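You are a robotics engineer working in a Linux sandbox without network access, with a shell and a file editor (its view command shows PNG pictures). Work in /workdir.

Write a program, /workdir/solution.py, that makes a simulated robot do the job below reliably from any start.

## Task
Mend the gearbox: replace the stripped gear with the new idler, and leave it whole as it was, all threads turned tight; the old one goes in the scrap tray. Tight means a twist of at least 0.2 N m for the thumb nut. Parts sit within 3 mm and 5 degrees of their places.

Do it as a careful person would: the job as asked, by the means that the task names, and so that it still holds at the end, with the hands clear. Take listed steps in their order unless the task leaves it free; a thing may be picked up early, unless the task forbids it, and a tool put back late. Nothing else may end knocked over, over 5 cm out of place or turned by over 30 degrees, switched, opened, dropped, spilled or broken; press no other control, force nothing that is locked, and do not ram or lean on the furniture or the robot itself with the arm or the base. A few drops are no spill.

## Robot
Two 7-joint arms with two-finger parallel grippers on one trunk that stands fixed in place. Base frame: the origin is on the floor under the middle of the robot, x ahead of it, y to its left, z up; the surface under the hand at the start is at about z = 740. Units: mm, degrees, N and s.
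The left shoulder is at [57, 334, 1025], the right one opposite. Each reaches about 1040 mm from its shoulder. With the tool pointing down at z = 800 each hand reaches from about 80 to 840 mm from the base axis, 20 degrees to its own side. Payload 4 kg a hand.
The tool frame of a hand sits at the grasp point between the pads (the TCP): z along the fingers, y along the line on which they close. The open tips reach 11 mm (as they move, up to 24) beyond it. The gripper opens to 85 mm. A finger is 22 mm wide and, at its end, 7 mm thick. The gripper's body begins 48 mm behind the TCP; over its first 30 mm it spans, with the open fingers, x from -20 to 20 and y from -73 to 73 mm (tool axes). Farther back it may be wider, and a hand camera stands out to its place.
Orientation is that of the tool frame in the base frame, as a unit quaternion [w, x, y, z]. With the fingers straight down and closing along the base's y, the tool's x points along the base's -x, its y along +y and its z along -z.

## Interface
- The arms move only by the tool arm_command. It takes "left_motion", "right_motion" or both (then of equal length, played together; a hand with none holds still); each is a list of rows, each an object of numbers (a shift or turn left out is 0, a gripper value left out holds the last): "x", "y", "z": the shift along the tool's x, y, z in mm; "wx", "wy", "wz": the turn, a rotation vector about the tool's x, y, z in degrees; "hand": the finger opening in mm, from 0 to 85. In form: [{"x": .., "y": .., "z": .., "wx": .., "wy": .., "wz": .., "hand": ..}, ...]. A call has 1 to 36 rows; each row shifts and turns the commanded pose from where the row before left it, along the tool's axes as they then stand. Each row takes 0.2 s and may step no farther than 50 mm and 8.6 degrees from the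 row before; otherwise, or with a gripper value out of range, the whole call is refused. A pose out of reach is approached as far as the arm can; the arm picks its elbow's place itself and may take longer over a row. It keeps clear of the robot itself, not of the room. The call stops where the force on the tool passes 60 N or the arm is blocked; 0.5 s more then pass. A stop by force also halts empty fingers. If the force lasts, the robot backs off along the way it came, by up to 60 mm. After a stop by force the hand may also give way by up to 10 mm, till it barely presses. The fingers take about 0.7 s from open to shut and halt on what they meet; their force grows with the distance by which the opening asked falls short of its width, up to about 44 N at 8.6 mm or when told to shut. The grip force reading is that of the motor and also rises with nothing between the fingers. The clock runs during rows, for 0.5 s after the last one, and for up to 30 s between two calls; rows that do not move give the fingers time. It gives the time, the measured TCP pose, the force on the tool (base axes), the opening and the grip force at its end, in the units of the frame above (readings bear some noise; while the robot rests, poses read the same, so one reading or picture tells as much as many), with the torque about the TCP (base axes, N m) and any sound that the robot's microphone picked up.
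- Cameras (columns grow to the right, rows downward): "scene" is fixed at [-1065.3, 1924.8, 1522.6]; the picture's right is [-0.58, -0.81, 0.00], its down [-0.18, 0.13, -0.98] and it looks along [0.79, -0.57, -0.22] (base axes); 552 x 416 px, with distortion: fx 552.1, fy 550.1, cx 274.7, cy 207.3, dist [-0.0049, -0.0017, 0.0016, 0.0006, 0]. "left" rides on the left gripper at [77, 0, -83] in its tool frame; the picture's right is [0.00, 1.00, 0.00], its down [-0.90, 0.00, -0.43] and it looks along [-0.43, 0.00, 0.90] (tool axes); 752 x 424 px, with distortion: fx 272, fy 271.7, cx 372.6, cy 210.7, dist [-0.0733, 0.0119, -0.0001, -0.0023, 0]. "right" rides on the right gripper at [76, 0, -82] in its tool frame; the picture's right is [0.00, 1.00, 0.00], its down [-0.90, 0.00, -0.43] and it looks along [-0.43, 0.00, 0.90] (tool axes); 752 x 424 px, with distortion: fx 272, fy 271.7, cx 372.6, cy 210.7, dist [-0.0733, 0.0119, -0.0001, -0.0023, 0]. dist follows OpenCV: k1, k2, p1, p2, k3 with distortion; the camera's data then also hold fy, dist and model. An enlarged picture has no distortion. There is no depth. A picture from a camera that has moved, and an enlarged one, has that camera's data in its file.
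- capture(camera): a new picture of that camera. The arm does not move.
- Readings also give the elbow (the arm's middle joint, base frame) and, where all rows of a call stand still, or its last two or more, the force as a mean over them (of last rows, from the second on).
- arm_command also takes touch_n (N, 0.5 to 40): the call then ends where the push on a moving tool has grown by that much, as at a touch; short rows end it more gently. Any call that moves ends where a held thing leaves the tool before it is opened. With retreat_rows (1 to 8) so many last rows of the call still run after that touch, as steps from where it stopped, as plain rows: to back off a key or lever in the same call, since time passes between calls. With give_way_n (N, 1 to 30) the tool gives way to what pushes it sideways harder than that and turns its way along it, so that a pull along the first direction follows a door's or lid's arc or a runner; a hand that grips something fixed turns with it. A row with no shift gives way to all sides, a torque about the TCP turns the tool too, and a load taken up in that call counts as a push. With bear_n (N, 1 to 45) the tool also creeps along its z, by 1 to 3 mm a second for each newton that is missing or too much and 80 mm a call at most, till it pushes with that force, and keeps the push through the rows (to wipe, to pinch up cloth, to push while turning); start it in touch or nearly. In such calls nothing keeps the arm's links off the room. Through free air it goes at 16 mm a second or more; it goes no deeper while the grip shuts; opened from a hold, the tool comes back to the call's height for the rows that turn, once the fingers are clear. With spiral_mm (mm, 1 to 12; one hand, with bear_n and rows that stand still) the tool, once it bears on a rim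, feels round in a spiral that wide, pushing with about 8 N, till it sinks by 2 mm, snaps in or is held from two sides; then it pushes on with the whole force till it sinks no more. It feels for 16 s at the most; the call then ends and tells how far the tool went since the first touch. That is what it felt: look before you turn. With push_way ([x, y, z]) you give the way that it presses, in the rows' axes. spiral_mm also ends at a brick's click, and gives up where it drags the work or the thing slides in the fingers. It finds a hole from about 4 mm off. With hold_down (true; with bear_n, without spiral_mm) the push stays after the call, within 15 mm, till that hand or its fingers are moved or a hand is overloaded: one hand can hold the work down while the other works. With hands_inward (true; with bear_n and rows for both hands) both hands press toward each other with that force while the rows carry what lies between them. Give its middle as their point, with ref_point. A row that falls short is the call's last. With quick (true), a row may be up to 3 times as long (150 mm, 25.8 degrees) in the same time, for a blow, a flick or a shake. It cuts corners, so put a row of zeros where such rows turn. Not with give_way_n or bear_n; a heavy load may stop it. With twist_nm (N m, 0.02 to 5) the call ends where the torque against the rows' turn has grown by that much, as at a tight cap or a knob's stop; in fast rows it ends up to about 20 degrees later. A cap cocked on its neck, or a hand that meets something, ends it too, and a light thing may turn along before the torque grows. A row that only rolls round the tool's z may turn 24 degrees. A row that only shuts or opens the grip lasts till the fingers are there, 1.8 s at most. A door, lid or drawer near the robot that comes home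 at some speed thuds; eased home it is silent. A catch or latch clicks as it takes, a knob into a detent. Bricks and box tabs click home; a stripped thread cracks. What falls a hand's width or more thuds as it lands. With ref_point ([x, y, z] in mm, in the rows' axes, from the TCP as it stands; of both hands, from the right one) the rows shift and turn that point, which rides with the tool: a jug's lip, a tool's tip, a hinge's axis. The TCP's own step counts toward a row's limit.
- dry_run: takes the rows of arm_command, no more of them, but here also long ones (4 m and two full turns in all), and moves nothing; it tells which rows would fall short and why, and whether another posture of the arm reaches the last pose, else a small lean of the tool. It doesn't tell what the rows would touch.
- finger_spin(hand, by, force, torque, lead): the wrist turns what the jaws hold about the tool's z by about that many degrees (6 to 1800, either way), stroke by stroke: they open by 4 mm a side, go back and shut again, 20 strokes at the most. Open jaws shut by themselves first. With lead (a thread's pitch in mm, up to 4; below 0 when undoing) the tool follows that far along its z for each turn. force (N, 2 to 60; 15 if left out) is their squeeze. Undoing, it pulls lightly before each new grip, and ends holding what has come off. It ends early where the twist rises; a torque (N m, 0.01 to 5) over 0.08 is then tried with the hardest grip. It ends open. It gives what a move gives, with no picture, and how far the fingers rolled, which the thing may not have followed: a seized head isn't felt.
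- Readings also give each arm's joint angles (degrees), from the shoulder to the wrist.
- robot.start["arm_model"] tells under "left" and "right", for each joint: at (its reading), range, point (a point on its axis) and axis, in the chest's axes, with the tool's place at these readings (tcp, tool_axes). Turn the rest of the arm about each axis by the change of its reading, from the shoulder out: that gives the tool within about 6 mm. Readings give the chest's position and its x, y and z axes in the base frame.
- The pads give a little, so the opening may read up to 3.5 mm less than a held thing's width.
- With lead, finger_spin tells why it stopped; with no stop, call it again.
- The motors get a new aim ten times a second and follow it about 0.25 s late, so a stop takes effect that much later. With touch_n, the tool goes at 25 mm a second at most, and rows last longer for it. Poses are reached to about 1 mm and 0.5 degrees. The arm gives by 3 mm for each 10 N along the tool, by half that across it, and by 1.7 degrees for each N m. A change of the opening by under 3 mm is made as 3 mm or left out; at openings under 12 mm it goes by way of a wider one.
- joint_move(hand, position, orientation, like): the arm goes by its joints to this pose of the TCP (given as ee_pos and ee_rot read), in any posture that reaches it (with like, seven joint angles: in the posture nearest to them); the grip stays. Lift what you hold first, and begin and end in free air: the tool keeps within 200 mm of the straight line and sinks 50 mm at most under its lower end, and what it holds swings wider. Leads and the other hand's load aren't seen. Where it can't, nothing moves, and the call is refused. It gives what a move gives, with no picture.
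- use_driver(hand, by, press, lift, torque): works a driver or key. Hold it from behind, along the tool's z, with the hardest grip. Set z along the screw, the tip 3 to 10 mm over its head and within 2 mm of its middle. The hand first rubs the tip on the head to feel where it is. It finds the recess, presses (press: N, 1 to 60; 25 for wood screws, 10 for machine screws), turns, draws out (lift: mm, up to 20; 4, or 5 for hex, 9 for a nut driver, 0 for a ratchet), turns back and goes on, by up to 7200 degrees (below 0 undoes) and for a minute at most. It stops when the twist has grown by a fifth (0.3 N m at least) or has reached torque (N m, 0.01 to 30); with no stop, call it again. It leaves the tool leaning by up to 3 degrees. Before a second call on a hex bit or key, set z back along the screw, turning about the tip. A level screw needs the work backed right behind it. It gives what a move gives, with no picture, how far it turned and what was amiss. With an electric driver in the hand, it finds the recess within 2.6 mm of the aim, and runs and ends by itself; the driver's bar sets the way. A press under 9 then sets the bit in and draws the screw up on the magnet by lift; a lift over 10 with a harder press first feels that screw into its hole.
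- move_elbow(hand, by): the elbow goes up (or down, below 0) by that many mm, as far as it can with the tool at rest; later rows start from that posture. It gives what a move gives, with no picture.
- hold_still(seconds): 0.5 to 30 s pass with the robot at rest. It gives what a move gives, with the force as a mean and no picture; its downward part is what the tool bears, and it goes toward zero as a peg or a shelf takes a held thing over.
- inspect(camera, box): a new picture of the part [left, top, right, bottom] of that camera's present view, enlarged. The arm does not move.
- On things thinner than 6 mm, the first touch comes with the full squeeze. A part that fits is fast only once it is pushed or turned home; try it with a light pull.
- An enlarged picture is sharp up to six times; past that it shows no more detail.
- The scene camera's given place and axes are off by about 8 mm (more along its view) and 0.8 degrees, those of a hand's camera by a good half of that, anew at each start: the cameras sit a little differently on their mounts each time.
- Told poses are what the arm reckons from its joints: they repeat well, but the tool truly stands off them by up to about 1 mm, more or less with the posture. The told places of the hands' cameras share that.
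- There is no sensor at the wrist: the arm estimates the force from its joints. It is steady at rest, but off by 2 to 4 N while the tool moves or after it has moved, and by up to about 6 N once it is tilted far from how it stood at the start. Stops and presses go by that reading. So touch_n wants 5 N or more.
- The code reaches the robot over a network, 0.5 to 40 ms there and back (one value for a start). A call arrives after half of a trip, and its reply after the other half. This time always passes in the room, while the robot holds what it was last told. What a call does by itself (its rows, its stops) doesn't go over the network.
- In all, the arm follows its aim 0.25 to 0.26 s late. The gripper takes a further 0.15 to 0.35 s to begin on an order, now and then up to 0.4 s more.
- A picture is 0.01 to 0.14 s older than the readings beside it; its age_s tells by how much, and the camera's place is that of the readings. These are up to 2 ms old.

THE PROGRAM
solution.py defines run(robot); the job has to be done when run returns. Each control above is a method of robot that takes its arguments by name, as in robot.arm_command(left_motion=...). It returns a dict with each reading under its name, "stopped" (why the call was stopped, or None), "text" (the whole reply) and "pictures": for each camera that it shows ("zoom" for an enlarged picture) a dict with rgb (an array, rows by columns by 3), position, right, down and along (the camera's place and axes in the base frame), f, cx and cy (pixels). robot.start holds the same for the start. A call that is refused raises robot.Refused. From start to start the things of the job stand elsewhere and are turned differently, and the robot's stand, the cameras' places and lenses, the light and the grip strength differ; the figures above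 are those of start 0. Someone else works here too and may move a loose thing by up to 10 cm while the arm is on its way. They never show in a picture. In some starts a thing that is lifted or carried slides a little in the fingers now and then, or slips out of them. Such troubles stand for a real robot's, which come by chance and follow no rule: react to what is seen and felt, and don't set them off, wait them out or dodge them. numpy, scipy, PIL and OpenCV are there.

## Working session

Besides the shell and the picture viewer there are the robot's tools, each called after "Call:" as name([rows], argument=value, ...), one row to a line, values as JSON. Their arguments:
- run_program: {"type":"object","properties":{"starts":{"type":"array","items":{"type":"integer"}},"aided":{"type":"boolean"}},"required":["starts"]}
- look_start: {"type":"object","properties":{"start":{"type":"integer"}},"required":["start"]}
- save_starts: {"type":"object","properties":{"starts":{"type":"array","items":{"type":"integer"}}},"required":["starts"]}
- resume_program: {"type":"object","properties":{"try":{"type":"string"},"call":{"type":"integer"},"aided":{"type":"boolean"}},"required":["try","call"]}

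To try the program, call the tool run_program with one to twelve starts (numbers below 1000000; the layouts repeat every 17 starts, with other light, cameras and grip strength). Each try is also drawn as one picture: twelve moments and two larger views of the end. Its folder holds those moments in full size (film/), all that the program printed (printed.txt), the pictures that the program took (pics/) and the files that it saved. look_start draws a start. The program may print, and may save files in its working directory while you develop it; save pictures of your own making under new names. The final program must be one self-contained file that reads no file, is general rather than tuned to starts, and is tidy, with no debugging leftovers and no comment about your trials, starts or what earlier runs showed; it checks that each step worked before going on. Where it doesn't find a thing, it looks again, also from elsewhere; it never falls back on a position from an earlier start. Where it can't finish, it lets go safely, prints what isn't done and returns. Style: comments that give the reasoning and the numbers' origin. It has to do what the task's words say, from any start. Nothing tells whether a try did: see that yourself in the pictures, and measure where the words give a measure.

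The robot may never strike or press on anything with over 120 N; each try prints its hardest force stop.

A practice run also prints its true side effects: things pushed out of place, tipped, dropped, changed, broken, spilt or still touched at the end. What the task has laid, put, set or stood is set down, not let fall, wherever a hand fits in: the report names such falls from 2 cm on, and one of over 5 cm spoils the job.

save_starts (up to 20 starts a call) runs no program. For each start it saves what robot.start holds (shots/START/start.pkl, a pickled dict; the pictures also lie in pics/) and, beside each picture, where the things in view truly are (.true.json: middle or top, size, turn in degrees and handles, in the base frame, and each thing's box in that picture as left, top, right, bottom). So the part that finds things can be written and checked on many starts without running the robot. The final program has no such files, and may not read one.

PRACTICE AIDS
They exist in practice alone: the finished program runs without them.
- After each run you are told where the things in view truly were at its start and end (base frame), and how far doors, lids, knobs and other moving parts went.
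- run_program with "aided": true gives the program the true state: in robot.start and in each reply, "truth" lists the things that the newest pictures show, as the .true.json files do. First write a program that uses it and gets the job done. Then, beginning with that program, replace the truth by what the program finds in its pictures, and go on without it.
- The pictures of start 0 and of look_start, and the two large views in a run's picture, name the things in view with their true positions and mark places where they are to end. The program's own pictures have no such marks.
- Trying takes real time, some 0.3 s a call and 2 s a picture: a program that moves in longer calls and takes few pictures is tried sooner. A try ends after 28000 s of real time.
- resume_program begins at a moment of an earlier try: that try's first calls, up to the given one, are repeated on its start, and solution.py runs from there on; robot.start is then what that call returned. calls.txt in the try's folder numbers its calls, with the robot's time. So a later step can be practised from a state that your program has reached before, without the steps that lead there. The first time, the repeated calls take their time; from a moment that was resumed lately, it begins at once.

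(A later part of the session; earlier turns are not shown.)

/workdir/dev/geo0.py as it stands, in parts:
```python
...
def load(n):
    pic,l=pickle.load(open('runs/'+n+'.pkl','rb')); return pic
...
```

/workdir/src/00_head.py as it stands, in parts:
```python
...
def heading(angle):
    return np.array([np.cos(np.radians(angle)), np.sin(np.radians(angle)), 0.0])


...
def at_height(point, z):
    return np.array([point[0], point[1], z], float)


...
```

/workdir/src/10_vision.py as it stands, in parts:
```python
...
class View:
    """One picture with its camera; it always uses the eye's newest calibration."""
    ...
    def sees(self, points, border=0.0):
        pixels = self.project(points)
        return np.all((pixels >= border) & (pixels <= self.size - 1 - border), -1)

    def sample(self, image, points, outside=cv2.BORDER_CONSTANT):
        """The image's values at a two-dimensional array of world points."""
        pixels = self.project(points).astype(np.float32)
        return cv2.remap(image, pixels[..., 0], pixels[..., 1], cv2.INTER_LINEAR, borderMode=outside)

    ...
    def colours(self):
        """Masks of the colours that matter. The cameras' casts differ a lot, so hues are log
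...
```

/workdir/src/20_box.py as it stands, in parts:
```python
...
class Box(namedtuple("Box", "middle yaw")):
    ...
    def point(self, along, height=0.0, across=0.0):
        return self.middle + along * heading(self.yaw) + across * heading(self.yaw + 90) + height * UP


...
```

View /tmp/a.png

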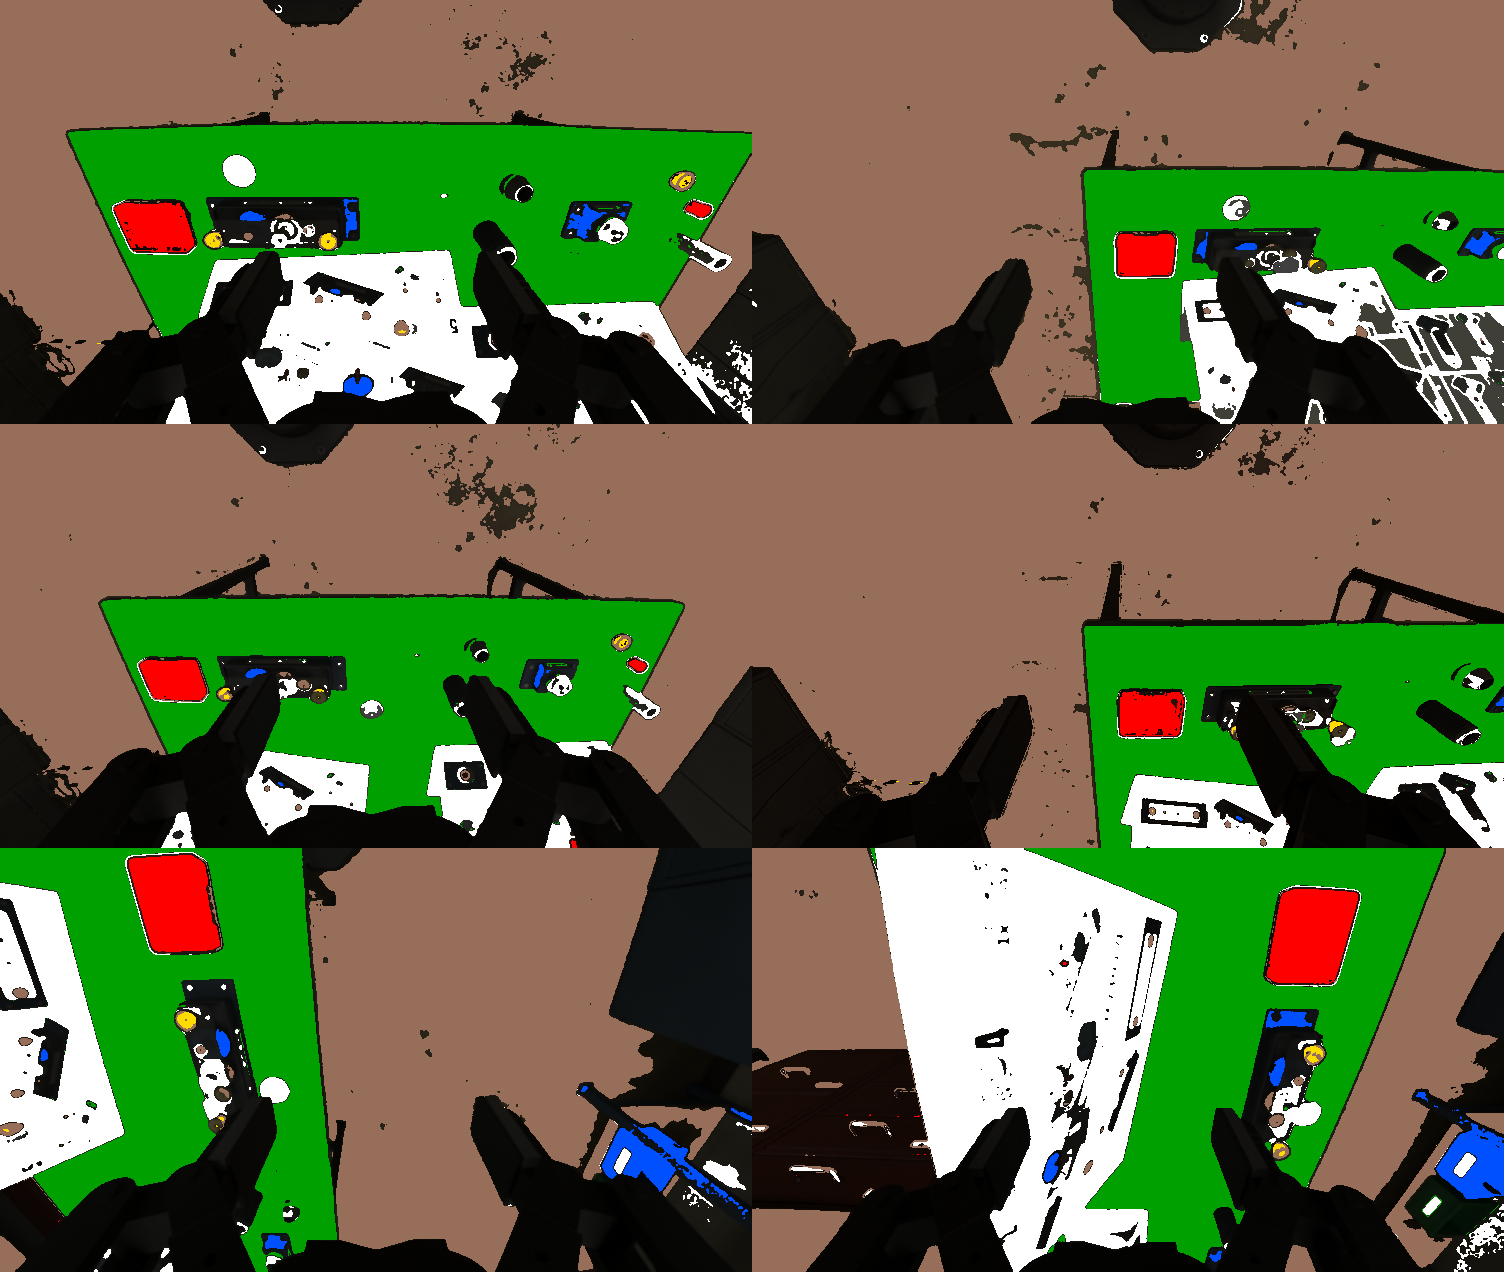

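```bash
cd /workdir && ls -la . src dev && cat src/00_head.py && cat src/10_vision.py && cat src/20_box.py
```

```text
.:
total 40
drwxr-xr-x  8 agent agent 4096 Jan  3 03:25 .
drwxr-xr-x 22 root  root  4096 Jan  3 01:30 ..
drwxr-xr-x  2 agent agent 4096 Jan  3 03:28 dev
drwxr-xr-x  2 agent agent 4096 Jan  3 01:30 pics
drwxr-xr-x 12 agent agent 4096 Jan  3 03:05 runs
drwxr-xr-x 19 agent agent 4096 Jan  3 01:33 shots
-rw-r--r--  1 agent agent 7000 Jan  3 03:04 solution.py
drwxr-xr-x  2 agent agent 4096 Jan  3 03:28 src
drwxr-xr-x  3 agent agent 4096 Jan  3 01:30 start0

dev:
total 68
drwxr-xr-x 2 agent agent 4096 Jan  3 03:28 .
drwxr-xr-x 8 agent agent 4096 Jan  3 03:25 ..
-rw-r--r-- 1 agent agent  474 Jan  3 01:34 e1.py
-rw-r--r-- 1 agent agent  528 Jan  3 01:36 e2.py
-rw-r--r-- 1 agent agent 1096 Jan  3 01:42 e3.py
-rw-r--r-- 1 agent agent 1773 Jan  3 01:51 e4.py
-rw-r--r-- 1 agent agent 1499 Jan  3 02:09 e5.py
-rw-r--r-- 1 agent agent 1681 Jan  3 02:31 e6.py
-rw-r--r-- 1 agent agent 1748 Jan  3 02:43 e7.py
-rw-r--r-- 1 agent agent 1755 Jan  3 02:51 e8.py
-rw-r--r-- 1 agent agent 1655 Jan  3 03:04 e9.py
-rw-r--r-- 1 agent agent 1858 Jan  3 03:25 geo0.py
-rw-r--r-- 1 agent agent 1054 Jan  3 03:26 geo1.py
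-rw-r--r-- 1 agent agent  321 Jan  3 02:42 mont.py
-rw-r--r-- 1 agent agent 1015 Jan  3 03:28 t_coarse.py
-rw-r--r-- 1 agent agent 5345 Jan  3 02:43 xlib.py

src:
total 32
drwxr-xr-x 2 agent agent  4096 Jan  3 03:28 .
drwxr-xr-x 8 agent agent  4096 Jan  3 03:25 ..
-rw-r--r-- 1 agent agent  3095 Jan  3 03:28 00_head.py
-rw-r--r-- 1 agent agent 12346 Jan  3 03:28 10_vision.py
-rw-r--r-- 1 agent agent  1873 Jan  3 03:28 20_box.py
"""Mend the gearbox: nuts off, cover off, stripped gear to the scrap tray, new idler in,
cover on, nuts on and tight.

Everything is found with the hand cameras. Each hand first calibrates its camera on the
gearbox, since the mounts are off by several mm. Every part has a round, flat top face with
a bore, and the two circles of that face give its place, on the bench and in the fingers.
Units are mm, degrees, N and N m, in the robot's base frame.
"""
from collections import namedtuple

import cv2
import numpy as np
from scipy import ndimage
from scipy.optimize import least_squares
from scipy.spatial.transform import Rotation

# ---------------------------------------------------------------------------- the parts
# Sizes were measured in rectified close-ups. Heights count from the bench top, and places
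# on the gearbox from its middle, along its length toward the brass pinion.
BENCH_Z = 740.0                 # "about", by the task; the calibration refines it
STUD_AT = (84.0, -84.0)
SHAFT_AT = 13.4                 # the idler's shaft, under the cover's knob
BUSH_BACK = 50.0                # output shaft and cover bush: module 2, (24 + 26) teeth
GEAR_SEAT, COVER_SEAT, NUT_SEAT = 27.0, 50.0, 55.0
SHAFT_TOP, STUD_TOP = 57.0, 68.5
BUSH_HEIGHT = 7.2               # over the cover's underside
GEAR_FACE = 10.0                # thickness of the toothed disc
TEETH = 24
THREAD_PITCH = 1.0              # M6
THREAD_LENGTH = 6.0             # a nut rises this far before it is free
BOX_HALF = (121.0, 40.0)        # the gearbox's base plate
COVER_HALF = (98.0, 25.0)
TRAY_HALF, TRAY_HEIGHT, TRAY_FLOOR = (55.0, 45.0), 25.0, 4.0

# rings: radii of the flat top's rim and of its bore's chamfer; width: where it is gripped;
# depth: how far below the top the fingertips reach, 2 to 4 mm short of what lies beneath.
Kind = namedtuple("Kind", "name rings height radius width depth")
NUT = Kind("thumb nut", (12.1, 4.1), 19.0, 13.0, 26.0, 14.0)
COVER = Kind("cover", (10.2, 4.15), 18.0, 25.0, 22.0, 10.5)
OLD_GEAR = Kind("stripped gear", (9.25, 4.0), 23.0, 26.0, 20.0, 10.5)
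IDLER = Kind("idler", (9.25, 4.0), 23.0, 26.0, 20.0, 10.5)
BUSH_RINGS = (5.7, 4.15)
PILLAR_RINGS = (6.6,)
PIN_RINGS = (2.0,)              # the flat end of a stud or shaft

UP = np.array([0.0, 0.0, 1.0])


class Failed(Exception):
    """A step could not be done, even after trying again."""


def heading(angle):
    return np.array([np.cos(np.radians(angle)), np.sin(np.radians(angle)), 0.0])


def bearing(vector):
    return float(np.degrees(np.arctan2(vector[1], vector[0])))


def wrap(angle, period=360.0):
    return (angle + period / 2) % period - period / 2


def gap(a, b):
    """Horizontal distance."""
    return float(np.hypot(a[0] - b[0], a[1] - b[1]))


def at_height(point, z):
    return np.array([point[0], point[1], z], float)


def turn(rotation_vector):
    return Rotation.from_rotvec(np.asarray(rotation_vector, float), degrees=True).as_matrix()


def slant(normal):
    """Angle between a unit vector and the vertical."""
    return float(np.degrees(np.arccos(np.clip(normal[2], -1, 1))))


# ---------------------------------------------------------------------------- pictures
class Eye:
    """What has been learnt about one hand camera."""

    def __init__(self):
        self.error = np.zeros(6)    # its true pose in the told one: shift, rotation vector
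        self.bench_tint = None      # the bench's colour as this camera sees it


class View:
    """One picture with its camera; it always uses the eye's newest calibration."""

    def __init__(self, picture, eye):
        self.eye = eye
        self.rgb = np.ascontiguousarray(picture["rgb"])
        self.told_place = np.asarray(picture["position"], float)
        self.told_axes = np.array([picture[k] for k in ("right", "down", "along")], float).T
        self.focal = np.array([picture["f"], picture.get("fy", picture["f"])], float)
        self.centre = np.array([picture["cx"], picture["cy"]], float)
        self.dist = np.asarray(picture.get("dist", np.zeros(5)), float)
        self.size = np.array(self.rgb.shape[1::-1])
        self._colours = None

    def camera(self, error=None):
        error = self.eye.error if error is None else error
        return self.told_place + self.told_axes @ error[:3], self.told_axes @ turn(error[3:])

    def project(self, points, error=None):
        place, axes = self.camera(error)
        local = (np.asarray(points, float) - place) @ axes
        depth = np.maximum(local[..., 2], 1e-3)
        x, y = local[..., 0] / depth, local[..., 1] / depth
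        r2 = np.minimum(x * x + y * y, 5.0)     # beyond the picture's corners the model folds back
        k1, k2, p1, p2, k3 = self.dist
        gain = 1 + r2 * (k1 + r2 * (k2 + r2 * k3))
        xc, yc = np.clip(x, -3, 3), np.clip(y, -3, 3)
        u = x * gain + 2 * p1 * xc * yc + p2 * (r2 + 2 * xc * xc)
        v = y * gain + p1 * (r2 + 2 * yc * yc) + 2 * p2 * xc * yc
        return np.clip(np.stack([u, v], -1) * self.focal + self.centre, -1e4, 1e4)

    def rays(self, pixels):
        flat = ((np.reshape(pixels, (-1, 2)) - self.centre) / self.focal)[:, None, :]
        ideal = cv2.undistortPoints(flat, np.eye(3), self.dist)[:, 0]
        rays = np.c_[ideal, np.ones(len(ideal))] @ self.camera()[1].T
        return rays.reshape(np.shape(pixels)[:-1] + (3,))

    def on_plane(self, pixels, z):
        place, rays = self.camera()[0], self.rays(pixels)
        return place + rays * ((z - place[2]) / np.minimum(rays[..., 2], -1e-3))[..., None]

    def sees(self, points, border=0.0):
        pixels = self.project(points)
        return np.all((pixels >= border) & (pixels <= self.size - 1 - border), -1)

    def sample(self, image, points, outside=cv2.BORDER_CONSTANT):
        """The image's values at a two-dimensional array of world points."""
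        pixels = self.project(points).astype(np.float32)
        return cv2.remap(image, pixels[..., 0], pixels[..., 1], cv2.INTER_LINEAR, borderMode=outside)

    def share(self, colour, points):
        """The share of the points at which that colour is seen."""
        return float(self.sample(self.colours()[colour].astype(np.float32), points[None]).mean())

    def pixel_size(self, point):
        place, axes = self.camera()
        return float(max((point - place) @ axes[:, 2], 1.0) / self.focal[0])

    def colours(self):
        """Masks of the colours that matter. The cameras' casts differ a lot, so hues are log
        ratios (red/green, blue/green) taken relative to the green bench top."""
        if self._colours is None:
            logs = np.log(cv2.GaussianBlur(self.rgb.astype(np.float32), (0, 0), 0.9) + 8)
            tint, level = logs[..., ::2] - logs[..., 1:2], logs[..., 1]
            if self.eye.bench_tint is None:
                self.eye.bench_tint = find_bench_tint(tint[level > np.log(70)])
            red, blue = np.moveaxis(tint - self.eye.bench_tint, -1, 0)
            bench = (np.abs(red) < 0.095) & (np.abs(blue) < 0.13) & (level > np.log(55))
            light = level - (np.median(level[bench]) if bench.any() else np.log(160))
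            bench &= light > -0.7
            self._colours = {
                "bench": bench,
                "white": (red > 0.12) & (red < 0.36) & (blue > -0.05) & (blue < 0.32) & (light > -0.45),
                "beige": (red > 0.27) & (red < 0.65) & (blue > -0.55) & (blue < 0.0) & (light > -0.9),
                "brass": (red > 0.1) & (red < 0.85) & (blue < -0.55) & (light > -1.3),
                "blue": (red < 0.1) & (blue > 0.33) & (light > -1.5),
                "red": (red > 0.85) & (blue > -0.1) & (light > -2.4),
            }
        return self._colours

    def blobs(self, colour, z, least_width, most_width):
        """Patches of a colour, as outlines on the plane at height z, whose narrow side is in range."""
        mask = cv2.morphologyEx(self.colours()[colour].astype(np.uint8), cv2.MORPH_CLOSE, np.ones((3, 3)))
        found = []
        for contour in cv2.findContours(mask, cv2.RETR_EXTERNAL, cv2.CHAIN_APPROX_NONE)[0]:
            if len(contour) < 16:
                continue
            outline = self.on_plane(contour[:, 0].astype(float), z)[:, :2].astype(np.float32)
            middle, sides, _ = cv2.minAreaRect(outline)
            if least_width <= min(sides) <= most_width:
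                found.append(Blob(at_height(middle, z), min(sides), max(sides), outline))
        return found


Blob = namedtuple("Blob", "middle width length outline")


def find_bench_tint(tints):
    """The greenest of the large colour clusters; the floor and the leaflets are redder."""
    counts, red, blue = np.histogram2d(*tints.T, bins=100, range=[[-1, 1], [-1.3, 0.7]])
    mass = ndimage.uniform_filter(counts, 5) * 25 / len(tints)
    smooth = ndimage.gaussian_filter(counts, 1.2)
    peaks = np.argwhere((smooth == ndimage.maximum_filter(smooth, 7)) & (mass > 0.04))
    if not len(peaks):
        peaks = np.argwhere(smooth == smooth.max())
    centres = np.c_[red[peaks[:, 0]], blue[peaks[:, 1]]] + 0.01
    best = centres[np.argmin(2 * centres[:, 0] + np.maximum(centres[:, 1], 0) * 4)]
    return np.median(tints[np.all(np.abs(tints - best) < 0.07, 1)], 0)


# ---------------------------------------------------------------------------- round faces
Face = namedtuple("Face", "centre normal quality")


def plane_axes(normal):
    first = np.cross([0.0, 1.0, 0.0], normal)
    first /= np.linalg.norm(first)
    return first, np.cross(normal, first)


def edge_field(image):
    """Edge directions as doubled angles, so that dark-to-light and light-to-dark agree, with
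    a weight that saturates: polished metal makes any contrast from faint to glaring."""
    gx = cv2.Sobel(image, cv2.CV_32F, 0, 1, scale=0.125)
    gy = cv2.Sobel(image, cv2.CV_32F, 1, 0, scale=0.125)
    xx, yy, xy = (gx * gx).sum(-1), (gy * gy).sum(-1), (gx * gy).sum(-1)
    scale = xx + yy + max(20.0, 6 * float(np.median(xx + yy)))
    return (xx - yy) / scale, 2 * xy / scale


def search_face(view, rings, guess, reach, normal=UP):
    """Where, within reach of the guess and in its plane, the edges best form these circles."""
    step = float(np.clip(view.pixel_size(guess), 0.2, 0.45))
    inner = int(np.ceil((max(rings) + 1.5) / step))
    half = inner + int(np.ceil(reach / step))
    ex, ey = plane_axes(normal)
    a, b = np.mgrid[-half:half + 1, -half:half + 1] * step
    image = view.sample(view.rgb, guess + a[..., None] * ex + b[..., None] * ey, cv2.BORDER_REPLICATE)
    field = edge_field(cv2.GaussianBlur(image.astype(np.float32), (0, 0), 0.8))
    a, b = np.mgrid[-inner:inner + 1, -inner:inner + 1] * step
    radius, angle = np.hypot(a, b), 2 * np.arctan2(b, a)
    bands = [np.exp(-0.5 * ((radius - r) / step) ** 2) for r in rings]
    weight = sum(band / band.sum() for band in bands) / len(rings)
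    score = sum(cv2.matchTemplate(part, (weight * wave(angle)).astype(np.float32), cv2.TM_CCORR)
                for part, wave in zip(field, (np.cos, np.sin)))
    i, j = np.unravel_index(np.argmax(score), score.shape)
    middle = half - inner
    return guess + (i - middle) * step * ex + (j - middle) * step * ey, float(score[i, j])


def ring_edges(view, image, rings, centre, normal, span):
    """Rays through the strongest edge within span of each circle, every 5 degrees."""
    ex, ey = plane_axes(normal)
    angles = np.radians(np.arange(0, 360, 5.0))
    spokes = np.tile(np.outer(np.cos(angles), ex) + np.outer(np.sin(angles), ey), (len(rings), 1))
    radii = np.repeat(rings, len(angles))
    offsets = np.linspace(-span, span, 25)
    points = centre + spokes[:, None] * (radii[:, None] + offsets)[..., None]
    profile = view.sample(image, points, cv2.BORDER_REPLICATE)
    slope = np.linalg.norm(np.gradient(profile, offsets, axis=1), axis=2)
    slope = ndimage.gaussian_filter1d(slope, 1.5, axis=1, mode="nearest")
    peak = np.zeros(slope.shape, bool)
    peak[:, 1:-1] = (slope[:, 1:-1] >= slope[:, :-2]) & (slope[:, 1:-1] > slope[:, 2:])
    ranked = slope * peak * np.exp(-0.5 * (offsets / (0.6 * span)) ** 2)
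    rows, best = np.arange(len(radii)), np.clip(ranked.argmax(1), 1, len(offsets) - 2)
    before, here, after = (slope[rows, best + k] for k in (-1, 0, 1))
    shift = np.clip(0.5 * (before - after) / np.minimum(before - 2 * here + after, -1e-6), -1, 1)
    edges = centre + spokes * (radii + offsets[best] + shift * (offsets[1] - offsets[0]))[:, None]
    # Below some 4 grey levels a pixel it is grain, not an edge.
    good = peak[rows, best] & (here * view.pixel_size(centre) > 4) & view.sees(edges, 1)
    return edges[good] - view.camera()[0], radii[good], len(radii)


def fit_face(view, rings, centre, normal=UP, free=2):
    """Refine a face's pose. free: 2 keeps it in its plane, 3 also takes its distance from its
    size, 5 also its tilt from its shape. The quality is the share of the circles that fits."""
    image = cv2.GaussianBlur(view.rgb.astype(np.float32), (0, 0), 0.7)
    place, grain = view.camera()[0], max(0.06, 0.35 * view.pixel_size(centre))
    quality = 0.0
    for span in (0.8, 0.55, 0.45):
        rays, radii, total = ring_edges(view, image, rings, centre, normal, max(span, 5 * grain))
        if len(radii) < 0.2 * total:
            return Face(centre, normal, 0.0)
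        ex, ey = plane_axes(normal)

        def posed(values):
            v = np.r_[values, np.zeros(5 - free)]
            return centre + v[0] * ex + v[1] * ey + v[2] * normal, turn(v[3] * ex + v[4] * ey) @ normal

        def misfit(values):
            c, n = posed(values)
            hits = place + rays * ((c - place) @ n / (rays @ n))[:, None]
            return np.linalg.norm(hits - c, axis=1) - radii

        result = least_squares(misfit, np.zeros(free), loss="cauchy", f_scale=grain, max_nfev=30)
        centre, normal = posed(result.x)
        quality = float(np.sum(np.abs(result.fun) < 2 * grain) / total)
    return Face(centre, normal, quality)


def find_face(view, rings, guess, reach, free=2, heights=(0.0,), normal=UP):
    """The best face near the guess; heights are tried along the line of sight."""
    sight = guess - view.camera()[0]
    starts = [search_face(view, rings, guess + sight * h / (sight @ normal), reach, normal) for h in heights]
    starts.sort(key=lambda start: -start[1])
    faces = [fit_face(view, rings, centre, normal, free) for centre, _ in starts[:2]]
    return max(faces, key=lambda face: face.quality)


def tooth_phase(view, hub_top, normal=UP):
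    """Bearing of a tooth's middle (modulo the tooth pitch) and how clearly the teeth show.
    The teeth's top faces are lighter than their flanks and than what lies between them."""
    ex, ey = plane_axes(normal)
    angles = np.radians(np.arange(0, 360, 0.5))
    spokes = np.outer(np.cos(angles), ex) + np.outer(np.sin(angles), ey)
    disc = hub_top - normal * (IDLER.height - GEAR_FACE)
    points = disc + spokes * np.linspace(22.6, 24.6, 5)[:, None, None]
    profile = view.sample(view.rgb[..., 0].astype(np.float32), points).mean(0)
    per_tooth = profile.reshape(TEETH, -1)
    per_tooth = per_tooth - per_tooth.mean(1, keepdims=True)
    waves = (per_tooth * np.exp(1j * TEETH * angles).reshape(TEETH, -1)).mean(1)
    # Each tooth votes with at most the weight of a clear one, so fingers and gaps don't sway it.
    vote = np.mean(waves / (np.abs(waves) + 6.0))
    return float(np.degrees(np.angle(vote)) / TEETH), float(np.abs(vote))


# ---------------------------------------------------------------------------- the gearbox
class Box(namedtuple("Box", "middle yaw")):
    """The gearbox's pose: its middle on the bench top, and the bearing of its length."""

    def point(self, along, height=0.0, across=0.0):
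        return self.middle + along * heading(self.yaw) + across * heading(self.yaw + 90) + height * UP


def gearbox_candidates(views):
    """Poses at which two brass patches lie a stud spacing apart, best first. They are ranked
    by the blue output gear and base plate; the leaflet's drawings are too small to pass."""
    z = BENCH_Z + NUT_SEAT + 0.7 * NUT.height
    nuts = [b.middle for view in views for b in view.blobs("brass", z, 14, 42) if b.length < 55]
    blue = [(SHAFT_AT - BUSH_BACK + 17 * np.cos(a), GEAR_SEAT + GEAR_FACE, 17 * np.sin(a))
            for a in np.arange(0, 6.28, 0.4)]
    blue += [(end * 110.0, 5.0, across) for end in (-1, 1) for across in (-16.0, -6.0, 6.0, 16.0)]
    plain = [(along, GEAR_SEAT + GEAR_FACE, across) for along in (20.0, 35.0, 50.0) for across in (-12.0, 12.0)]
    ranked = []
    for first in nuts:
        for second in nuts:
            if abs(gap(first, second) - 2 * STUD_AT[0]) < 16:
                box = Box(at_height((first + second) / 2, BENCH_Z), bearing(first - second))
                should, should_not = (np.array([box.point(*p) for p in group]) for group in (blue, plain))
                score = max(view.share("blue", should) - view.share("blue", should_not)
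                            - view.share("bench", should_not) for view in views)
                ranked.append((score, box))
    ranked.sort(key=lambda entry: -entry[0])
    distinct = []
    for score, box in ranked:
        if score > 0.2 and all(gap(box.middle, other.middle) > 30 for other in distinct):
            distinct.append(box)
    return distinct
```

```bash
cd /workdir && cat dev/xlib.py && cat dev/e9.py && cat dev/t_coarse.py && ls runs
```

```text
import numpy as np, cv2, time, pickle
np.set_printoptions(suppress=True, precision=3)
from scipy.spatial.transform import Rotation as Rot

def quat_R(q):
    return Rot.from_quat([q[1], q[2], q[3], q[0]]).as_matrix()
def R_quat(R):
    q = Rot.from_matrix(R).as_quat()
    return [float(q[3]), float(q[0]), float(q[1]), float(q[2])]
DOWN = np.diag([-1., 1., -1.])
def down(yaw=0., pitch=0.):
    return Rot.from_euler('z', yaw, degrees=True).as_matrix() @ DOWN @ Rot.from_euler('y', pitch, degrees=True).as_matrix()

class X:
    def __init__(s, robot, hand='right'):
        s.r = robot; s.h = hand; s.last = robot.start; s.n = 0
    def pose(s):
        return np.array(s.last[s.h + '_ee_pos'], float), quat_R(s.last[s.h + '_ee_rot'])
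    def show(s, tag):
        l = s.last; h = s.h
        p, R = s.pose()
        yaw = np.degrees(np.arctan2(-R[1, 0], -R[0, 0]))
        extra = [x for x in l['text'].split('\n') if not x.startswith(('left_', 'right_', 'chest', 'time', 'left joints', 'right joints', 'stopped'))]
        print(f"{tag}: t={l['time']} p={p} yaw={yaw:.1f} z={np.round(R[:,2],3)} F={l[h+'_wrist_force']} T={l[h+'_wrist_torque']} w={l[h+'_grip_width']} g={l[h+'_grasp_force']} J7={l[h+'_joint angles'][6]} {str(l['stopped'] or '')[:70]} {extra or ''}")
    def rows(s, p1, R1=None, hand=None, step=40., astep=8.):
        p0, R0 = s.pose()
        if R1 is None: R1 = R0
        p1 = np.array(p1, float)
        rv = Rot.from_matrix(R0.T @ R1).as_rotvec()
        n = int(max(1, np.ceil(np.linalg.norm(p1 - p0) / step), np.ceil(np.degrees(np.linalg.norm(rv)) / astep)))
        out = []
        for i in range(n):
            Ri = R0 @ Rot.from_rotvec(rv * i / n).as_matrix()
            d = Ri.T @ (p1 - p0) / n; w = np.degrees(rv) / n
            row = dict(x=float(d[0]), y=float(d[1]), z=float(d[2]), wx=float(w[0]), wy=float(w[1]), wz=float(w[2]))
            if hand is not None: row['hand'] = hand
            out.append(row)
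        return out
    def cmd(s, rows, tag='cmd', **kw):
        for i in range(0, len(rows), 36):
            s.last = s.r.arm_command(**{s.h + '_motion': rows[i:i + 36]}, **kw)
        s.show(tag)
        return s.last
    def go(s, p1, R1=None, hand=None, step=40., astep=8., tag='go', **kw):
        return s.cmd(s.rows(p1, R1, hand, step, astep), tag, **kw)
    def call(s, name, **kw):
        s.last = getattr(s.r, name)(**kw); s.show(name + str(kw)); return s.last
    def save(s, pic, name):
        cv2.imwrite(name + '.png', pic['rgb'][:, :, ::-1])
        pickle.dump((pic, {k: v for k, v in s.last.items() if k != 'pictures'}), open(name + '.pkl', 'wb'))
    def snap(s, name, cam=None):
        cam = cam or s.h
        r = s.r.capture(camera=cam); pic = r['pictures'][cam]; s.save(pic, name); return pic
    def zoom(s, name, box, cam=None):
        r = s.r.inspect(camera=cam or s.h, box=box); pic = r['pictures']['zoom']; s.save(pic, name)

        return pic
    def truth(s, names=None, cam=None):
        r = s.r.capture(camera=cam or 'scene')
        t = r.get('truth')
        if isinstance(t, dict): t = t.get('things', t)
        for th in t:
            if names is None or any(n in th['name'] for n in names):
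                print('    T', th['name'], th.get('centre'), th.get('yaw'), th.get('tilt'), th.get('foot_top_z'))
        return t

class C(X):
    """tracks the commanded pose"""
    def __init__(s, robot, hand):
        super().__init__(robot, hand); s.sync(); s.quiet = False
    def sync(s):
        s.cp, s.cR = X.pose(s)
    def rows(s, p1, R1=None, hand=None, step=40., astep=8.):
        keep = s.pose; s.pose = lambda: (s.cp, s.cR)
        out = X.rows(s, p1, R1, hand, step, astep); s.pose = keep
        return out
    def cmd(s, rows, tag='cmd', **kw):
        for i in range(0, len(rows), 36):
            s.last = s.r.arm_command(**{s.h + '_motion': rows[i:i + 36]}, **kw)
        for r in rows:
            s.cp = s.cp + s.cR @ np.array([r.get(k, 0) for k in 'xyz'], float)
            s.cR = s.cR @ Rot.from_rotvec([r.get(k, 0) for k in ('wx', 'wy', 'wz')], degrees=True).as_matrix()
        if s.last['stopped'] or 'bear_n' in kw or 'short' in s.last['text']: s.sync()
        if not s.quiet: s.show(tag)
        return s.last
    def call(s, name, **kw):
        X.call(s, name, **kw); s.sync(); return s.last
    def show(s, tag):
        l = s.last; h = s.h
        p, R = X.pose(s)
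        yaw = np.degrees(np.arctan2(-R[1, 0], -R[0, 0]))
        extra = [x[:110] for x in l['text'].split('\n') if not x.startswith(('left_', 'right_', 'chest', 'time', 'left joints', 'right joints'))]
        print(f"{tag}: {l['time']:.0f}s p={p} yaw={yaw:.1f} F={l[h+'_wrist_force']} Tz={l[h+'_wrist_torque'][2]} w={l[h+'_grip_width']} {extra or ''}")

def undo(x, sgn):
    """sgn: +1 left, -1 right"""
    x.quiet = True
    total = 0
    if sgn < 0: x.cmd([dict(wz=24)] * 11)
    for k in range(12):
        x.cmd([dict(hand=0)], 'shut')
        x.cmd([dict(wz=-24, z=-24 / 360)] * 11, 'undo')
        total += 264
        if total > 1900:
            z0 = X.pose(x)[0][2]
            x.cmd([dict(z=-2)] * 2 + [{}] * 2, 'pull'); x.show('pull %d' % total)
            if X.pose(x)[0][2] - z0 > 2: break
            x.cmd([dict(z=2)] * 2, 'unpull')
        x.cmd([dict(hand=34)], 'open')
        x.cmd([dict(wz=24)] * 11, 'back')
    x.quiet = False
def run(robot):
    x = C(robot, 'left')
    def ny():
        t = robot.capture(camera='scene')['truth']
        return [(th['yaw'], th['foot_top_z']) for th in t if th['name'] == 'thumb nut' and th['centre'][1] > 0]
    def yaw():
        R = X.pose(x)[1]; return np.degrees(np.arctan2(-R[1, 0], -R[0, 0]))
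    def test(tag, rows, tw):
        y0 = yaw(); x.cmd(rows, twist_nm=tw)
        print(tag, tw, 'turned %.1f' % ((y0 - yaw() + 180) % 360 - 180), 'STOP' if x.last['stopped'] else '-', ny(), x.last['left_wrist_torque'][2], x.last.get('sound', ''))
    x.quiet = True
    for tw in (0.3, 0.5, 0.7, 0.9):
        for rep in range(2):
            x.cmd([dict(hand=0)])
            test('tight slow', [dict(wz=1.5)] * 16, tw)
            x.cmd([dict(hand=34)]); x.cmd([dict(wz=-15)])
    x.call('finger_spin', hand='left', by=60, torque=0.3, lead=1.0, force=30); print(ny())
    x.call('finger_spin', hand='left', by=60, torque=0.6, lead=1.0, force=30); print(ny())
    x.cmd([dict(hand=0)])
    for tw in (0.2, 0.3, 0.4, 0.5, 0.6, 0.8):
        test('undo slow', [dict(wz=-1.5)] * 12, tw)
    for tw in (0.15, 0.2, 0.3, 0.3, 0.4):
        test('free slow', [dict(wz=-2)] * 10, tw)
    for tw in (0.2, 0.3, 0.3, 0.3, 0.3, 0.3, 0.3, 0.3, 0.4,0.4,0.4):
        test('redo slow', [dict(wz=3)] * 12, tw)
    x.cmd([dict(hand=34)])
    x.go(x.cp + [0, 0, 100])
    x.go([520, 200, 950], down(90))
    y = C(robot, 'right'); y.last = x.last; y.sync()
    y.go([420, -120, 1000], down(0))
    y.go([420, -120, 980], down(60, -55))
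    y.snap('hand0')
    x.last = y.last
    x.go([520, 200, 950], down(150), hand=85)
    y.last = x.last
    y.snap('hand1')
import pickle,json,sys,glob
exec(''.join(open(f).read() for f in sorted(glob.glob('src/[012]0*.py'))))
np.set_printoptions(suppress=True,precision=2)
tiles=[]
for i in sorted(int(d.split('/')[1]) for d in glob.glob('shots/*')):
    s=pickle.load(open(f'shots/{i}/start.pkl','rb'))
    T={t['name']:t for t in json.load(open(f'shots/{i}/pics/000_scene.true.json'))['things']}
    vs=[View(s['pictures'][h],Eye()) for h in ('left','right')]
    c=gearbox_candidates(vs)
    print(i,[(b.middle[:2]-T['gearbox cover']['centre'][:2],round(wrap(b.yaw-180-T['gearbox cover']['yaw']),1)) for b in c],[v.eye.bench_tint for v in vs])
    for v in vs:
        m=v.colours(); im=(v.rgb*0.25).astype(np.uint8)
        for k,col in dict(bench=(0,160,0),white=(255,255,255),beige=(150,110,90),brass=(255,220,0),blue=(0,80,255),red=(255,0,0)).items(): im[m[k]]=col
        if str(i) in sys.argv[1:]: tiles.append(im[:,:,::-1])
if tiles: cv2.imwrite('/tmp/a.png',np.vstack([np.hstack(tiles[k:k+2]) for k in range(0,len(tiles),2)]))
002_start0
003_start0
004_start0
005_start0
006_start0
006_start1
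007_start0
008_start0
009_start0
010_start0
```

```bash
cd /workdir && cat > dev/t_col.py <<'EOF'
import pickle,json,sys,glob
exec(''.join(open(f).read() for f in sorted(glob.glob('src/[012]0*.py'))))
np.set_printoptions(suppress=True,precision=2,linewidth=200)
tiles=[]
for i in range(17):
    s=pickle.load(open(f'shots/{i}/start.pkl','rb'))
    T={t['name']:t for t in json.load(open(f'shots/{i}/pics/000_scene.true.json'))['things']}
    c=T['gearbox cover']; box=Box(at_height(c['centre'],740), c['yaw']+180)
    for h in ('left','right'):
        v=View(s['pictures'][h],Eye()); v.colours()
        if not v.sees(box.point(0,50)): continue
        a,b=np.mgrid[-60:60:1.0,-140:140:1.0]
        P=box.middle+b[...,None]*heading(box.yaw)+a[...,None]*heading(box.yaw+90)+UP*55
        im=v.sample(v.rgb,P)
        im=im.copy(); cv2.putText(im,f'{i}{h[0]}',(2,12),0,0.45,(255,0,255),1)
        tiles.append(im[:,:,::-1])
while len(tiles)%5: tiles.append(tiles[0]*0)
cv2.imwrite('/tmp/a.png',np.vstack([np.hstack(tiles[k:k+5]) for k in range(0,len(tiles),5)]))
print(len(tiles))
EOF
python3 dev/t_col.py
```

```text
35
```

View /tmp/a.png

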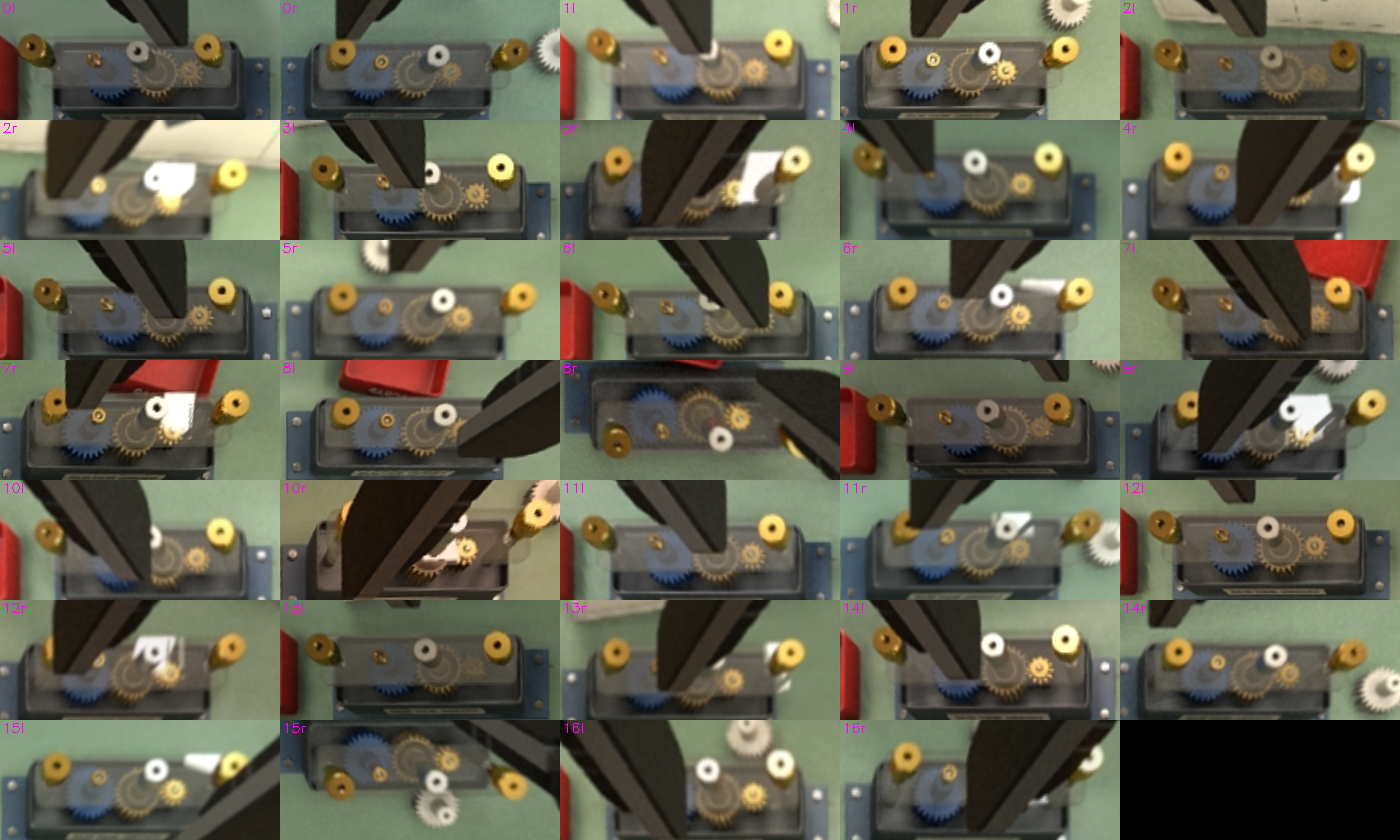

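```bash
cd /workdir && cat > dev/t_col2.py <<'EOF'
import pickle,json,sys,glob
exec(''.join(open(f).read() for f in sorted(glob.glob('src/[012]0*.py'))))
np.set_printoptions(suppress=True,precision=2,linewidth=200)
tiles=[];t2=[]
for i in range(17):
    s=pickle.load(open(f'shots/{i}/start.pkl','rb'))
    T={t['name']:t for t in json.load(open(f'shots/{i}/pics/000_scene.true.json'))['things']}
    c=T['gearbox cover']; box=Box(at_height(c['centre'],740), c['yaw']+180)
    for h in ('left','right'):
        v=View(s['pictures'][h],Eye()); v.colours()
        logs = np.log(cv2.GaussianBlur(v.rgb.astype(np.float32), (0, 0), 0.9) + 8)
        tint, level = logs[..., ::2] - logs[..., 1:2], logs[..., 1]
        red, blue = np.moveaxis(tint - v.eye.bench_tint, -1, 0)
        a,b=np.mgrid[-60:60:1.0,-140:140:1.0]
        P=box.middle+b[...,None]*heading(box.yaw)+a[...,None]*heading(box.yaw+90)+UP*55
        y=v.sample(np.ascontiguousarray(red-blue),P)
        im=np.zeros(y.shape+(3,),np.uint8)
        for lo,hi,col in [(-9,-0.45,(255,0,0)),(-0.45,-0.3,(255,120,0)),(-0.3,-0.15,(255,255,0)),(-0.15,0.2,(60,60,60)),(0.2,0.4,(120,120,120)),(0.4,0.55,(0,160,0)),(0.55,0.7,(0,255,255)),(0.7,0.9,(0,140,255)),(0.9,9,(0,0,255))]:
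            im[(y>lo)&(y<=hi)]=col
        cv2.putText(im,f'{i}{h[0]}',(2,12),0,0.45,(255,0,255),1)
        tiles.append(im)
while len(tiles)%5: tiles.append(tiles[0]*0)
cv2.imwrite('/tmp/a.png',np.vstack([np.hstack(tiles[k:k+5]) for k in range(0,len(tiles),5)]))
EOF
python3 dev/t_col2.py
```

```text
(no output)
```

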